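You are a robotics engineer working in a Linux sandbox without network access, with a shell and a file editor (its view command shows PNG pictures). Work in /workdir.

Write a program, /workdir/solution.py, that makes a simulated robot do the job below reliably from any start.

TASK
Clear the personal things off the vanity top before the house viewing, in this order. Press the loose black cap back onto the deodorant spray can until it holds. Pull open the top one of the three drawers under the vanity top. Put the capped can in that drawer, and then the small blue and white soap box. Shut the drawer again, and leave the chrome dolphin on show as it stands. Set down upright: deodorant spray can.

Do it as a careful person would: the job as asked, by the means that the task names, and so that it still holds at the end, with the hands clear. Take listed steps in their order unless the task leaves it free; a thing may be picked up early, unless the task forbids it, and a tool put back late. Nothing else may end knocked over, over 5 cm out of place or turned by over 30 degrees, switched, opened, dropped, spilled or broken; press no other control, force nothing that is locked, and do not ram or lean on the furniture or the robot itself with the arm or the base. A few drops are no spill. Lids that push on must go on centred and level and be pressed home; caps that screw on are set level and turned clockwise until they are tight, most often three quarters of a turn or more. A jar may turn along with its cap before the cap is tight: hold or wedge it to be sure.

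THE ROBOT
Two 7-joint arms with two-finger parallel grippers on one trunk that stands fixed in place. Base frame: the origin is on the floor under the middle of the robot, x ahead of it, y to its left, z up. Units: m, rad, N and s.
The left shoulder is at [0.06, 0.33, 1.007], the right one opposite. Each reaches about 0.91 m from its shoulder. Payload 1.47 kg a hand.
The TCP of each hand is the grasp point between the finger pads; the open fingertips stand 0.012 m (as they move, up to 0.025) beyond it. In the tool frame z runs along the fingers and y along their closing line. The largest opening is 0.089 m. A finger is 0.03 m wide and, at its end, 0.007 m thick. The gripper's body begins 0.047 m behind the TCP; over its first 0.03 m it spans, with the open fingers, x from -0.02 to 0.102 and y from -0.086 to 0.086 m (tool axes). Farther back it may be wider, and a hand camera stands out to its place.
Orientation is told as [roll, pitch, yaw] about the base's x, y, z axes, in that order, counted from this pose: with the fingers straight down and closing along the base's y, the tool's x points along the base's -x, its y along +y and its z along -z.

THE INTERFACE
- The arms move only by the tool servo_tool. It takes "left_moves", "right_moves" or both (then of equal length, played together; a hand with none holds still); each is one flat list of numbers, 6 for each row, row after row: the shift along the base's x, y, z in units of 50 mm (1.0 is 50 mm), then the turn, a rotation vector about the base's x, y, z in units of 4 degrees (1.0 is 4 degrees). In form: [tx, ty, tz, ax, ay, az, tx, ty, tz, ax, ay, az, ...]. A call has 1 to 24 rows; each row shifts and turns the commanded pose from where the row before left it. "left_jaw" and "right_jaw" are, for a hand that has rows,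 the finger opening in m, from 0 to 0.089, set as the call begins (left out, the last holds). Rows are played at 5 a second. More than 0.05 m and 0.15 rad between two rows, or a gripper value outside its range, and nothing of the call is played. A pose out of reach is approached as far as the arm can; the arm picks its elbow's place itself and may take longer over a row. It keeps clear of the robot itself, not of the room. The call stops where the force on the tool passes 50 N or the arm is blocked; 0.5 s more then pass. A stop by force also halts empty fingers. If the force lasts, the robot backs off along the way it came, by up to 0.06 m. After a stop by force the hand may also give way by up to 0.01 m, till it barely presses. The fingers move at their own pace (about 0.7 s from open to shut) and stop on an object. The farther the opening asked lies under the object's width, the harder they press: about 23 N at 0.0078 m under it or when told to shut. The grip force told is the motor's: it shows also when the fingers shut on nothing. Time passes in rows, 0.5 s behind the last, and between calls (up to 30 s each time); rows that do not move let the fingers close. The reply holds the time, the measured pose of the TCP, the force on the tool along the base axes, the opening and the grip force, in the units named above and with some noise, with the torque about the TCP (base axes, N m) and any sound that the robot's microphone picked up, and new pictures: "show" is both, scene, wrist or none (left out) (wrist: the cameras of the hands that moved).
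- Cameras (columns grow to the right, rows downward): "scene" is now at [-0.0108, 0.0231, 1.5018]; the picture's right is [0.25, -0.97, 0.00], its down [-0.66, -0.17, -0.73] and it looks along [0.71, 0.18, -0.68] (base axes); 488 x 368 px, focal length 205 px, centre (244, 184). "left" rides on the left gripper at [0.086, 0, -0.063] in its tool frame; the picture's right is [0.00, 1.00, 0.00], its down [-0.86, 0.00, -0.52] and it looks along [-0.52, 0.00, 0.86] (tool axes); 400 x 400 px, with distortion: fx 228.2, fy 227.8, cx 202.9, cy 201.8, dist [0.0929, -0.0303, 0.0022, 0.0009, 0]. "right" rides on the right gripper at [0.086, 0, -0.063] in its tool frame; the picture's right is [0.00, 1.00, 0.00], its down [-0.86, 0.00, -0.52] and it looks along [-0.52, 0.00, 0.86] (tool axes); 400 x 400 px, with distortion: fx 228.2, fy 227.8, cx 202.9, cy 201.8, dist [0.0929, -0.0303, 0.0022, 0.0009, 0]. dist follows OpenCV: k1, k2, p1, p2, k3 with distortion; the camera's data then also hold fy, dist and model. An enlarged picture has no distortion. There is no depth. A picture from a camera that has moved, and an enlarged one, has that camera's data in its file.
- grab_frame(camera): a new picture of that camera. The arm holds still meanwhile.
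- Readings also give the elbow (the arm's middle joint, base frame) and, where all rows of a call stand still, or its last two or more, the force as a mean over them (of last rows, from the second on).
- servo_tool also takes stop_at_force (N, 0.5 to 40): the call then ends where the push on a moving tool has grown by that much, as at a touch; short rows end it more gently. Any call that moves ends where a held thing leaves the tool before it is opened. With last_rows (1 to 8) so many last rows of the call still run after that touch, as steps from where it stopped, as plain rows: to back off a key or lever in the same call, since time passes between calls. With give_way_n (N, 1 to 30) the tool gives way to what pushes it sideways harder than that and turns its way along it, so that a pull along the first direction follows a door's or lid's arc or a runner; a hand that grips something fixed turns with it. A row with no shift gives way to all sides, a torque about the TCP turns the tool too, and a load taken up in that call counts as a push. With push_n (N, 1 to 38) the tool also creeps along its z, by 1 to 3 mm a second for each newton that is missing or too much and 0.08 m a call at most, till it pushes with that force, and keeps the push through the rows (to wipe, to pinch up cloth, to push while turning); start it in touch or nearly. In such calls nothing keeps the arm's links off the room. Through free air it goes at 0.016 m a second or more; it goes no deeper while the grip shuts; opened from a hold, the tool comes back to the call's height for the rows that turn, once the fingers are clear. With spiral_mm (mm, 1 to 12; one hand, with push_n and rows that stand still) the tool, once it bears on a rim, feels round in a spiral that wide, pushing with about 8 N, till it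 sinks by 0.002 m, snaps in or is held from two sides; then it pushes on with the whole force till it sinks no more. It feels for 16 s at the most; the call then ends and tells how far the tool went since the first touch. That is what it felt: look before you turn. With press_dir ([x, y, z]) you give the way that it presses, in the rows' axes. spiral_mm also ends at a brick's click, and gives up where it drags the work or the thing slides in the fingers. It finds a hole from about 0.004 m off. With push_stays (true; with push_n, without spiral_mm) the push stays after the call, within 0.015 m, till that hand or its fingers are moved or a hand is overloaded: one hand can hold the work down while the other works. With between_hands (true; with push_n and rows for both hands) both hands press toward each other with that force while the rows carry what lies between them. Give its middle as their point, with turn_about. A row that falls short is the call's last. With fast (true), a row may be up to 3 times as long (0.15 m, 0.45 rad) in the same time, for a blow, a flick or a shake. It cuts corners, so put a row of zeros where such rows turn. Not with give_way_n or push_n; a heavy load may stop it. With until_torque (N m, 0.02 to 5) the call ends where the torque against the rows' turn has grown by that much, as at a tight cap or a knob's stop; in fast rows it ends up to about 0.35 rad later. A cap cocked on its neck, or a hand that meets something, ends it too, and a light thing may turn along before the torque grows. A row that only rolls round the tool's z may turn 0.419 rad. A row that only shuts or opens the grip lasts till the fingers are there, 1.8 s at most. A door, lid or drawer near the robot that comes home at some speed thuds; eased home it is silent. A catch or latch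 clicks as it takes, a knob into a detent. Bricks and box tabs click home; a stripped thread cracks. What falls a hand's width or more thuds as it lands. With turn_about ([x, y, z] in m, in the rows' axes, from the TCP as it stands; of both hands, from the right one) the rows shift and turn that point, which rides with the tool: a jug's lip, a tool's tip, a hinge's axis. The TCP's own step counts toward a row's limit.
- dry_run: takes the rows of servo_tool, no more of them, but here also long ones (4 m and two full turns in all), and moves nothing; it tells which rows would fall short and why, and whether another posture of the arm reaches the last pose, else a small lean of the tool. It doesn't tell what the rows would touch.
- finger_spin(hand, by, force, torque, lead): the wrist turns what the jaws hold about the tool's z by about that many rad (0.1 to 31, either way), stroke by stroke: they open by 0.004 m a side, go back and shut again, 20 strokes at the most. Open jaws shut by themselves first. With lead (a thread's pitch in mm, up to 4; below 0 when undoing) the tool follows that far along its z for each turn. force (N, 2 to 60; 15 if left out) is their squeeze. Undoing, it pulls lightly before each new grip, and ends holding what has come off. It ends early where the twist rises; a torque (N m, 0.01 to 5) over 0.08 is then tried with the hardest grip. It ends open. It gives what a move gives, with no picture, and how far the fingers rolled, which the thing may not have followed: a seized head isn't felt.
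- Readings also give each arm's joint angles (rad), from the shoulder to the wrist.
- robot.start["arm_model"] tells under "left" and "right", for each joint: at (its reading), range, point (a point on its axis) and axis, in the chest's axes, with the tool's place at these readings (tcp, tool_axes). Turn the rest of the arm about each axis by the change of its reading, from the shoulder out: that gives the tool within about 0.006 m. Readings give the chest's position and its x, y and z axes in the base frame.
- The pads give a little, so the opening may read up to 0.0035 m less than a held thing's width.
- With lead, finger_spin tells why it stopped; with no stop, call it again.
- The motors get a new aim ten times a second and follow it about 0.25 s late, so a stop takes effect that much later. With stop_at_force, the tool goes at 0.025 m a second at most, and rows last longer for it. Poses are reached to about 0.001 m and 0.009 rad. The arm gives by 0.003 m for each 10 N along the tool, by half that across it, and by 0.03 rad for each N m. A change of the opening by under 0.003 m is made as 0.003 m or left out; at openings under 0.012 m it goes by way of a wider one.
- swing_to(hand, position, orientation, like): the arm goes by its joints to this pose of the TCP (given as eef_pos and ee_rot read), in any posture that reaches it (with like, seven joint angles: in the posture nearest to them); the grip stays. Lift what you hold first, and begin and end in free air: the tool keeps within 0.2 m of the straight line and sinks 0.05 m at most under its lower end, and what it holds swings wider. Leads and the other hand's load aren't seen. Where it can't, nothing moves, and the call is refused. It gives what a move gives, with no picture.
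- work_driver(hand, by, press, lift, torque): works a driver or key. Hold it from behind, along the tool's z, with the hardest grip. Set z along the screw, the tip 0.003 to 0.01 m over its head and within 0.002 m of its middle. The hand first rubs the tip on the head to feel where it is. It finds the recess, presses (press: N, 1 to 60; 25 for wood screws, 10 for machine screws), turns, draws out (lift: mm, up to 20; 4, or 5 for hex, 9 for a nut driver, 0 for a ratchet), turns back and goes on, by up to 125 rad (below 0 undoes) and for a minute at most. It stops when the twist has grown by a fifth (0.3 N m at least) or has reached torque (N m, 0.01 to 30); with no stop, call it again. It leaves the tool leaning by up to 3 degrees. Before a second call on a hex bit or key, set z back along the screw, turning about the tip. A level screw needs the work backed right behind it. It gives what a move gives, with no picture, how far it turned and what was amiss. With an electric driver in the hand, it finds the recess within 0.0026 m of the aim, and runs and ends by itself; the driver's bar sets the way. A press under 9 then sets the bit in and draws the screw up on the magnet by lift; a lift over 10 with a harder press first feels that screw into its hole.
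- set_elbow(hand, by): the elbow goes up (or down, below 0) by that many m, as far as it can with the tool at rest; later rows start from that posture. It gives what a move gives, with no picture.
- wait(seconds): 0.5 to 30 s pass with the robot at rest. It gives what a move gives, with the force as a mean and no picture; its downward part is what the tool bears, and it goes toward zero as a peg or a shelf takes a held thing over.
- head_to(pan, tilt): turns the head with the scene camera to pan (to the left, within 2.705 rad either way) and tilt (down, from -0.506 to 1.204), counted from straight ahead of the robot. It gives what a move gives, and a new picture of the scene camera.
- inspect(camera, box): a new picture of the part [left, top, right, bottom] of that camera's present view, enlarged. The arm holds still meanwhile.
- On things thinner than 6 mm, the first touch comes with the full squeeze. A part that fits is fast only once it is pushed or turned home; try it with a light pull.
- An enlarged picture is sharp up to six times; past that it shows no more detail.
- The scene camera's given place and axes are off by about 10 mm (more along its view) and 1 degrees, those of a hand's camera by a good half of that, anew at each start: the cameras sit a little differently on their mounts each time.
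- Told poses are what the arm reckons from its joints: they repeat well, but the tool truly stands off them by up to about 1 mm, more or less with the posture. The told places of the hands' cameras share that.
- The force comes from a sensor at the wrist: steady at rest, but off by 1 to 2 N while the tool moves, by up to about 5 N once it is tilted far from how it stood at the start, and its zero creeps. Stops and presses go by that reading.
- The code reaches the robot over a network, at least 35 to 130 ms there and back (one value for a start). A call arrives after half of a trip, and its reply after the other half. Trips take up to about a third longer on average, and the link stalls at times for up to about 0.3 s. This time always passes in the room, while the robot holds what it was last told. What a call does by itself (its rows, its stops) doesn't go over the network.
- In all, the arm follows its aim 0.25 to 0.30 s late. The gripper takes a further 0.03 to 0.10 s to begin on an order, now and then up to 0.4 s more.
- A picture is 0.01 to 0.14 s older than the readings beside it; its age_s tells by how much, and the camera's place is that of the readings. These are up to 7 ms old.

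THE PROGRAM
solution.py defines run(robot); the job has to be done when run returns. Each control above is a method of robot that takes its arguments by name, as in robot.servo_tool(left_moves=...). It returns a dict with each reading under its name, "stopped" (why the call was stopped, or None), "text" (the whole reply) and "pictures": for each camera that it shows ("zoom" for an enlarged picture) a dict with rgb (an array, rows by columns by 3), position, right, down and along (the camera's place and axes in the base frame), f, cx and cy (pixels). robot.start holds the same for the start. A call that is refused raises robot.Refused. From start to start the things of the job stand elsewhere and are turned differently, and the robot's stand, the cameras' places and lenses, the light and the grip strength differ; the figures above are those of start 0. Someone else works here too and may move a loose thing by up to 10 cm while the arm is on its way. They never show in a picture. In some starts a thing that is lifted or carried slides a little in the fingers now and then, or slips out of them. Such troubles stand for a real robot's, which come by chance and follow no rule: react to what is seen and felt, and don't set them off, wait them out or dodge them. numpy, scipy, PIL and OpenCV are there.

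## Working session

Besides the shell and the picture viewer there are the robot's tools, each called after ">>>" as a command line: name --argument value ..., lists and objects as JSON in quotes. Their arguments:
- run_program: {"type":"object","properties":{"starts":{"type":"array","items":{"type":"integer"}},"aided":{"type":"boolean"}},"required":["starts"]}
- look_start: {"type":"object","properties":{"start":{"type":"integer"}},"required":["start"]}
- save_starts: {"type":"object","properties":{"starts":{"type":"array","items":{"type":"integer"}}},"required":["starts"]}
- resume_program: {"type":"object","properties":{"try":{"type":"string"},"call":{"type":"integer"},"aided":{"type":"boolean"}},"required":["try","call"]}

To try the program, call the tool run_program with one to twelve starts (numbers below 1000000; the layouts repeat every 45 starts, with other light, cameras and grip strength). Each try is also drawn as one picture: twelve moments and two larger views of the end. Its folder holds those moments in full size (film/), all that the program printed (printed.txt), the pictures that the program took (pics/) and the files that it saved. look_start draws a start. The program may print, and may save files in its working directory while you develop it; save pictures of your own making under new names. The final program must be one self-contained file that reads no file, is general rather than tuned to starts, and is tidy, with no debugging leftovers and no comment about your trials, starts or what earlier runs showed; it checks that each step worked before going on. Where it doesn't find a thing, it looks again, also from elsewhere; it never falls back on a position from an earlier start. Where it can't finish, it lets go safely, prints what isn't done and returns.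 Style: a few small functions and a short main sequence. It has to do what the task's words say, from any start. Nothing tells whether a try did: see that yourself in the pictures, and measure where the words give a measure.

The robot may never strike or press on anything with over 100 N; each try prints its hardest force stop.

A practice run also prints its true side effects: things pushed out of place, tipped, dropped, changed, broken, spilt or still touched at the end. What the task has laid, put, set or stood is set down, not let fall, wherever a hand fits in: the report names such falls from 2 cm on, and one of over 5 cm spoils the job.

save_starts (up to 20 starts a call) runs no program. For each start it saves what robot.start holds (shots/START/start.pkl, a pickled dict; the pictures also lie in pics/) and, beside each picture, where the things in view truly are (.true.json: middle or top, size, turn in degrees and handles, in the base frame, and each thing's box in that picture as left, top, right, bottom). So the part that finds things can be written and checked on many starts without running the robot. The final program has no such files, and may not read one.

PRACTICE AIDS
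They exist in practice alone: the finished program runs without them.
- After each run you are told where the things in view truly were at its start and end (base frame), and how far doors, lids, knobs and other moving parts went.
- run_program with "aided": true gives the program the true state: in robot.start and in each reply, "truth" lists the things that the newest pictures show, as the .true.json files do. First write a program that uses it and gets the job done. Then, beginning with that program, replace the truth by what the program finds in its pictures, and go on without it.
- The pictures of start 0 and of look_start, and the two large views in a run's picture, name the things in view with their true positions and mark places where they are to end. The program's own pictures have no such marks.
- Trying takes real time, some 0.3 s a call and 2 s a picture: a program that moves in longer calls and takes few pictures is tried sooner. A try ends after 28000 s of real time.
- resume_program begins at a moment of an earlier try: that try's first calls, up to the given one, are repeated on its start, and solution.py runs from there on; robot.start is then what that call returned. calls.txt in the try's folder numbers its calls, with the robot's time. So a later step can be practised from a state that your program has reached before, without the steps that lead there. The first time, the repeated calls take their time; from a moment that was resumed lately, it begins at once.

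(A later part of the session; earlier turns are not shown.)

View /workdir/v/a.png

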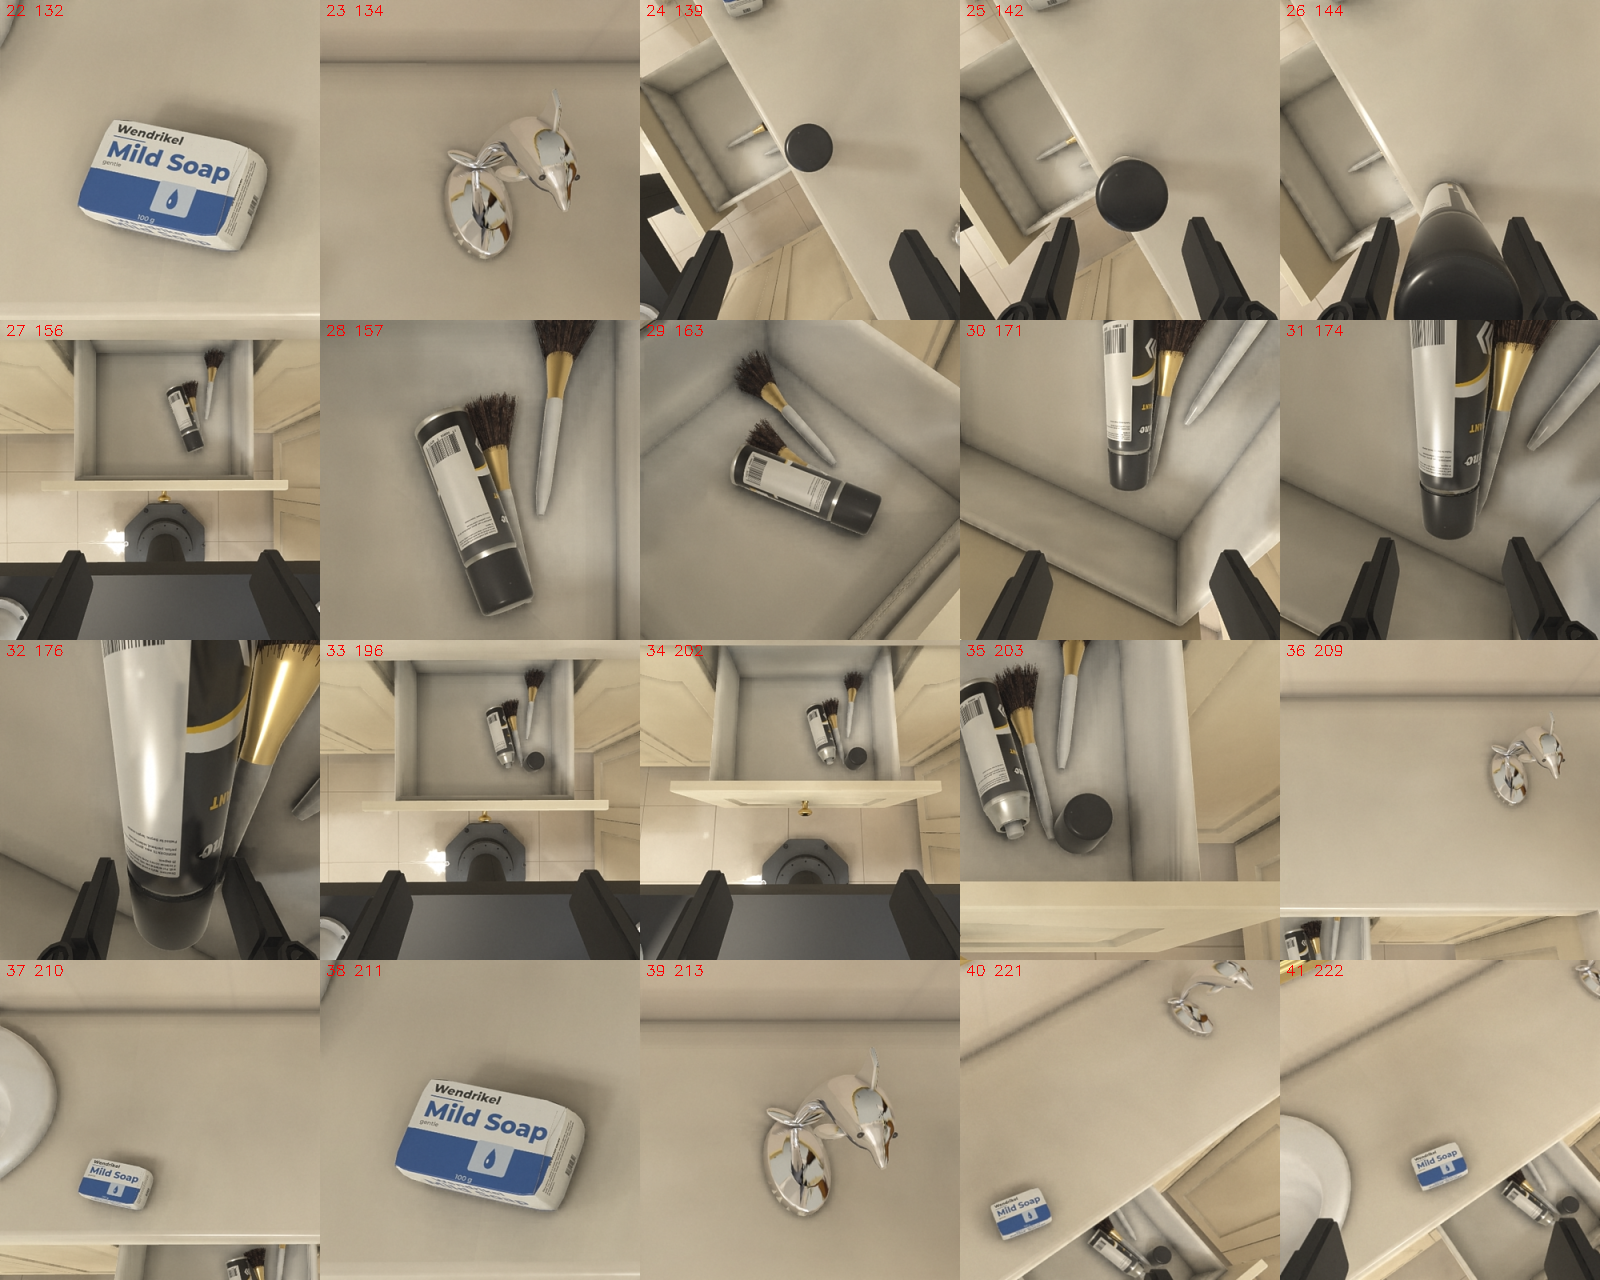

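```bash
cd /workdir; ls runs | tail -15; wc -l src/*.py
```

```text
039_start264
039_start266
039_start268
040_start300
040_start301
040_start302
040_start303
040_start304
040_start305
040_start306
040_start307
040_start308
040_start309
040_start310
040_start311
  133 src/a_base.py
   88 src/b_arm.py
  151 src/c_room.py
  459 src/d_plan.py
   55 src/e_body.py
  137 src/f_eyes.py
  240 src/f_find.py
  166 src/f_see.py
  347 src/g_job.py
 1776 total
```

```bash
cd /workdir; cat src/g_job.py
```

```text
# ---------------------------------------------------------------- handling

Load = namedtuple("Load", "name hold")  # a held thing, and the tool's pose relative to it


class Hands:
    """Moves one hand at a time and remembers the way that it came, to back out along it."""

    def __init__(self, robot):
        self.body, self.room = Body(robot), Room()
        self.plan, self.eyes = Planner(self.body.arms, self.room), Eyes(self.body, self.room)
        self.hand, self.load, self.way_in, self.way_carried = "right", None, [], []

    def pose(self):
        return self.body.pose(self.hand)

    def move(self, goal, step=0.03, **options):
        """A straight move; returns why it was stopped, if it was."""
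        stopped = self.body.move(self.hand, goal, step, **options)
        if self.load and (self.body.width(self.hand) < 0.02 or "left the tool" in (stopped or "")):
            name, self.load, self.way_in, self.way_carried = self.load.name, None, [], []
            raise Slipped(f"the {name} slipped out of the fingers")
        return stopped

    def go(self, goal, step=0.03, slack=0.0, **options):
        """A straight move that must arrive; it may end at a touch only within the slack of the goal."""
        (self.way_carried if self.load else self.way_in).append(self.pose())
        stopped = self.move(goal, step, **options)
        if not stopped and 0.0015 < gap(self.pose(), goal) < 0.02:
            stopped = self.move(goal, step, **options)
        if gap(self.pose(), goal) > (slack if stopped else 0.006):
            self.plan.snags[self.hand].append(self.body.joints(self.hand))
            raise Failed(stopped or "a move fell short")
        if stopped:
            self.move(self.pose() @ shift(z=-0.003))

    def lower(self, pose, above):
        """Sink from above the pose to the first touch; returns how far over the pose that came."""
        self.go(shift(z=above) @ pose, 0.01, stop_at_force=6)
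        touched = self.move(shift(z=-0.01) @ pose, 0.003, stop_at_force=2.5)
        if touched and self.pose()[2, 3] > pose[2, 3] + 0.006:
            touched = self.move(shift(z=-0.01) @ pose, 0.003, stop_at_force=4)
        return self.pose()[2, 3] - pose[2, 3] if touched else np.inf

    def rise(self):
        self.way_in = []
        if self.pose()[2, 3] < FREE_Z - 0.01:
            self.move(at_height(self.pose(), FREE_Z))

    def swing(self, hand, q):
        for posture in self.plan.route(hand, self.body.joints(hand), q) if self.room.vanity is not None else [q]:
            self.body.swing(hand, posture)

    def park(self, hand):
        if self.body.joints(hand)[0] > -1.6:
            self.swing(hand, np.r_[-1.9, FOLDED, self.body.joints(hand)[6]])

    def arrive(self, plan, jaw=OPEN):
        """Bring the plan's hand to its first pose, with the other arm out of the way."""
        if plan is None:
            raise Failed("no way to reach it was found")
        self.rise()
        self.hand = plan.hand
        self.park(HANDS[plan.hand == "left"])
        self.swing(plan.hand, plan.posture)
        self.body.grip(plan.hand, jaw)
        self.go(plan.poses["back"])

    def release(self, jaw):
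        self.load, self.way_in, self.way_carried = None, [], []
        self.body.grip(self.hand, jaw)

    def back_out(self):
        """Put what is held back where it came from, and raise the hand the way that it went in."""
        way_in, load = self.way_in, self.load
        if load:
            pick, *way = self.way_carried
            for pose in way[::-1] + [shift(z=0.03) @ pick]:
                self.move(pose, 0.02, stop_at_force=10)
            self.move(shift(z=-0.01) @ pick, 0.003, stop_at_force=4)
            self.room.note(load.name, pick @ np.linalg.inv(load.hold))
            self.release(JAW[load.name])
        for pose in way_in[::-1]:
            self.move(pose, 0.02)
        self.rise()

    def take(self, name, plan):
        """Close in on a thing, looking at it on the way, grip it and lift it."""
        hold = plan and np.linalg.inv(self.room.things[name]) @ plan.poses["pick"]
        self.arrive(plan)
        pick = self.eyes.track(self.hand, name) @ hold
        self.body.grip(self.hand, JAW[name])
        self.go(pick @ shift(z=-0.06), 0.02)
        self.go(self.eyes.track(self.hand, name) @ hold, 0.01, slack=0.005, stop_at_force=4)
        if gap(self.eyes.track(self.hand, name) @ hold, self.pose()) > 0.01:
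            raise Failed(f"the {name} is not between the fingers")
        across = 2 * RADIUS if name in ROUND and abs(hold[2, 1]) < 0.5 else np.abs(hold[:3, 1]) @ SIZES[name]
        if abs(self.body.grip(self.hand, 0.0) + 0.002 - across) > 0.007:
            self.body.grip(self.hand, JAW[name])
            raise Failed(f"the fingers did not close on the {name}")
        self.load = Load(name, hold)
        del self.room.things[name]
        for pose in (shift(z=0.035) @ self.pose(), *plan.poses["way"][:-1]):
            if gap(pose, self.pose()) > 0.01:
                self.go(pose, 0.02)

    def set_on(self, plan, find_foot, slacks):
        """Carry the load over the point that find_foot gives and lower it until it stands there.

        A load that has slid down in the fingers touches early: each try allows one of the slacks for that.
        """
        name, hold = self.load
        planned_foot = foot(name, plan.poses["place"] @ np.linalg.inv(hold))
        for slack in slacks:
            self.go(plan.poses["way"][-1], 0.025)
            place = shifted(plan.poses["place"], find_foot() - planned_foot)
            over = at_height(place, max(plan.poses["over"][2, 3], place[2, 3] + HOVER))
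            self.go(over, 0.02)
            if self.lower(place, HOVER) < slack:
                return
            self.go(over, 0.02)
        raise Failed(f"the {name} did not come down where it should")

    def bring(self, name, plan):
        """Take a thing to the plan's goal and leave it there."""
        self.take(name, plan)
        goal = plan.poses["goal"]
        self.set_on(plan, lambda: (*foot(name, goal)[:2], FLOOR_Z if in_drawer(goal) else TOP_Z), [0.048])
        leave = self.pose() @ np.linalg.inv(plan.poses["place"]) @ plan.poses["leave"]
        self.release(JAW[name])
        self.room.note(name, goal)
        self.move(leave, 0.02)
        self.move(shift(z=0.1) @ leave, 0.015)
        self.rise()

    def press(self, force, by=(0, 0, 0)):
        """Bear down with this force, draw the hand along if asked to, and take the weight off again."""
        count = int(1 + np.linalg.norm(by) / 0.005)
        rows = [np.zeros(6)] * 9 + [np.r_[by, 0, 0, 0] / count] * count
        self.body.play(self.hand, rows, push_n=force, press_dir=[0, 0, -1])
        self.body.play(self.hand, [(0, 0, force * 0.00025, 0, 0, 0)])

    def bear_on(self, name, plan, force):
        """Lay the shut fingertips on top of a thing, press on it and draw it along as planned."""
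        hold = plan and np.linalg.inv(self.room.things[name]) @ plan.poses["touch"]
        self.arrive(plan)
        touch = self.eyes.track(self.hand, name) @ hold
        stroke = difference(plan.poses["touch"], plan.poses["end"])[0]
        self.plan.drags.append((middle(name, self.room.things[name]), unit(stroke)))
        self.body.grip(self.hand, 0.0)
        if self.lower(touch, 0.025) > 0.008 + 0.015 * rolling(name, self.room.things[name]) and name != "cap":
            raise Failed(f"the fingers did not meet the {name}")
        self.press(force, stroke)
        self.move(shift(z=0.02) @ self.pose(), 0.02)
        self.move(plan.poses["leave"], 0.02)
        self.rise()

    def slide_drawer(self, target):
        """One stroke of the drawer toward the target; its last bit home goes by touch."""
        room, plan = self.room, self.plan.slide(target)
        self.arrive(plan, 0.06)
        self.go(plan.poses["grip"], 0.01, slack=0.012, stop_at_force=5)
        if not 0.012 < self.body.grip(self.hand, 0.0) < 0.036:
            self.body.grip(self.hand, 0.06)
            raise Failed("the fingers did not close on the drawer")
        first, stroke = self.pose(), room.pulled(plan.poses["grip"], plan.poses["end"])
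        stroke = max(stroke, 0.012 - room.out)
        self.move(shift(*-stroke * room.vanity[:3, 0]) @ first, 0.01, give_way_n=5)
        if target == 0 and room.out + room.pulled(first, self.pose()) < 0.02:
            self.move(shift(*0.03 * room.vanity[:3, 0]) @ self.pose(), 0.0006, stop_at_force=5)
        room.slide_to(room.out + room.pulled(first, self.pose()))
        leave = self.pose() @ np.linalg.inv(plan.poses["end"]) @ plan.poses["leave"]
        self.release(0.06)
        self.move(leave, 0.02)
        self.rise()


# ---------------------------------------------------------------- the job

class Job(Hands):
    """Each step looks first. It returns True once it sees its part done; else it does the next thing needed."""

    pressed_home, last_moved = False, None

    def survey(self, *enough):
        """Look over the top, from other sides too, until the dolphin and one set of things have been found."""
        room = self.room
        for k, (y, swerve) in enumerate(((-0.13, 0.0), (0.0, -0.6), (-0.25, 0.6))):
            self.arrive(self.plan.view(apply(room.vanity, (0.25, y, 0.92)), 0.5, room.ahead() + swerve, 0.85))
            if k == 0:
                room.forget_top()
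            self.eyes.survey_top(self.hand)
            missing = min((set(names) - set(room.things) for names in enough), key=len)
            if not missing and "dolphin" in room.things:
                break
        if missing:
            raise Stuck("not found: " + ", ".join(missing))

    def look_closer(self, name, headings, tilt):
        """Examine a thing from close by, looking along whichever of the headings is handiest."""
        pose = self.room.things[name]
        self.arrive(cheapest(self.plan.view(middle(name, pose), 0.3, way, tilt) for way in headings))
        self.eyes.examine(self.hand, name, pose, [name])

    def look_in_drawer(self, names):
        """Look into the drawer for the things that aren't on the top; at a fallen can also from the side."""
        room, left_at = self.room, self.room.things.get("capped can", np.eye(4))
        names = [name for name in names if name not in room.things or in_drawer(room.things[name])]
        for tilt in (0.55, 0.8):
            self.arrive(self.plan.view(apply(room.vanity, (-0.03, 0, FLOOR_Z)), 0.5, room.ahead(), tilt))
            for name in names:
                room.things.pop(name, None)
            self.eyes.survey_drawer(self.hand, names)
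            names = [name for name in names if name not in room.things]
            if not names:
                break
        if gap(room.things.get("capped can", left_at), left_at) > 0.01:
            x, y, _ = room.place("capped can")
            across = heading((x + room.out - 0.05, y + np.copysign(0.1, y)))
            self.look_closer("capped can", [room.ahead() + across], 0.8)

    def look_at_drawers(self):
        self.arrive(self.plan.view(self.room.knob()[:3, 3], 0.4, self.room.ahead(), 0.75))

    def bring_near(self, name, direct=None):
        """Set a thing down at a handier place on the top, unless the direct plan is as good; or draw it along."""
        pose = self.room.things[name]
        if name in ("cap", "can") and lying(pose):  # to tell its ends apart
            swerve, tilt = (0.0, 0.95) if name == "cap" else (np.pi / 2, 0.6)
            self.look_closer(name, [heading(way * pose[:3, 2]) + swerve for way in (1, -1)], tilt)
        for stance in next_stances(name, self.room.things[name]):
            plan = self.plan.set_aside(name, stance)
            there = plan and gap(plan.poses["goal"], pose) < 0.03
            if direct and (there or not plan or plan.cost >= direct.cost):
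                return self.bring(name, direct)
            if there and name == "soap box" and abs(plan.poses["goal"][:3, 0] @ pose[:3, 0]) > 0.95:
                raise Stuck("the hand does not fit into the drawer with the soap box")
            if plan and (name != "soap box" or plan.cost < 4):
                return self.bring(name, plan)
        if rolling(name, pose):
            return self.bear_on(name, self.plan.drag(name, *self.plan.rolling_strokes(name)), 5)
        if height(name, pose) > 0.1:
            raise Failed(f"the {name} is out of reach")
        self.bear_on(name, self.plan.drag(name, *self.plan.strokes(name)), 7)

    def find_drawers(self):
        for hand in HANDS:
            self.eyes.look(hand)
            self.park(hand)
        self.eyes.spot_vanity()
        self.look_at_drawers()
        self.eyes.measure_vanity(self.hand)
        return True

    def cap_can(self):
        self.survey(("can", "cap"), ("capped can",))
        things = self.room.things
        if "capped can" in things and self.pressed_home:
            return True
        self.pressed_home = False
        if "capped can" in things:
            self.bear_on("capped can", self.plan.drag("capped can", np.zeros((1, 3)), np.zeros(1)), 30)
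            self.pressed_home = True
            return False
        for name in ("can", "cap"):
            if not upright(things[name]):
                return self.bring_near(name)
        plan = self.plan.carry("cap", things["can"] @ shift(z=CAP_SEAT) @ TURNS, np.zeros(len(TURNS)), "can")
        if plan is None:
            self.last_moved = "cap" if self.last_moved == "can" or self.room.place("cap")[0] > 0.2 else "can"
            return self.bring_near(self.last_moved)
        return self.press_cap_on(plan)

    def press_cap_on(self, plan):
        """Set the cap on the can where the hand's camera sees it, and press until it is heard to snap."""
        def seat():
            return apply(self.eyes.track(self.hand, "can", self.load), (0, 0, CAP_SEAT))

        self.take("cap", plan)
        self.body.heard = ""
        self.set_on(plan, seat, [0.006, 0.022])
        self.press(17)
        self.pressed_home = "snap" in self.body.heard
        self.release(JAW["cap"])
        self.room.note("capped can", self.room.things["can"])
        self.move(self.pose() @ shift(z=-0.07), 0.02)

    def open_drawer(self):
        if self.room.out > self.room.travel() - 0.012:
            return True
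        self.slide_drawer(self.room.travel())

    def stow(self, *names):
        self.look_in_drawer(names)
        for name in names:
            pose = self.room.things.get(name)
            if pose is None or not in_drawer(pose):
                self.survey((name,))
            elif name == "soap box" or upright(pose):
                continue
            plan = self.plan.carry(name, *drawer_spots(self.room, name))
            if plan and (plan.cost < 5 or name in ROUND and upright(self.room.things[name])):
                return self.bring(name, plan)
            return self.bring_near(name, plan)
        return True

    def shut_drawer(self):
        if self.room.out < 0.01:
            self.look_at_drawers()
            self.eyes.measure_drawer(self.hand)
            if self.room.out < 0.01:
                return True
        self.slide_drawer(0.0)

    def attempt(self, step, *arguments):
        """Repeat a step until it is done, backing out after any trouble. Returns why it is not done, or None."""
        patience = 8
        for _ in range(40):
            try:
                if step(*arguments):
                    return None
            except (Failed, self.body.robot.Refused) as trouble:
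                with suppress(Failed):
                    self.back_out()
                self.rise()
                patience -= getattr(trouble, "weight", 1)
                if patience <= 0:
                    return str(trouble)
        return "no headway was made"


def run(robot):
    job = Job(robot)
    steps = [("find the drawers", job.find_drawers),
             ("cap the can", job.cap_can),
             ("open the drawer", job.open_drawer),
             ("put the can in", job.stow, "capped can"),
             ("put the soap box in", job.stow, "capped can", "soap box")]
    for done, (_, *step) in enumerate(steps):
        if trouble := job.attempt(*step):
            print(f"Not done ({trouble}):", ", ".join(what for what, *_ in steps[done:]))
            break
    if job.room.out and (trouble := job.attempt(job.shut_drawer)):
        print(f"Not done ({trouble}): shut the drawer")
    job.rise()
```

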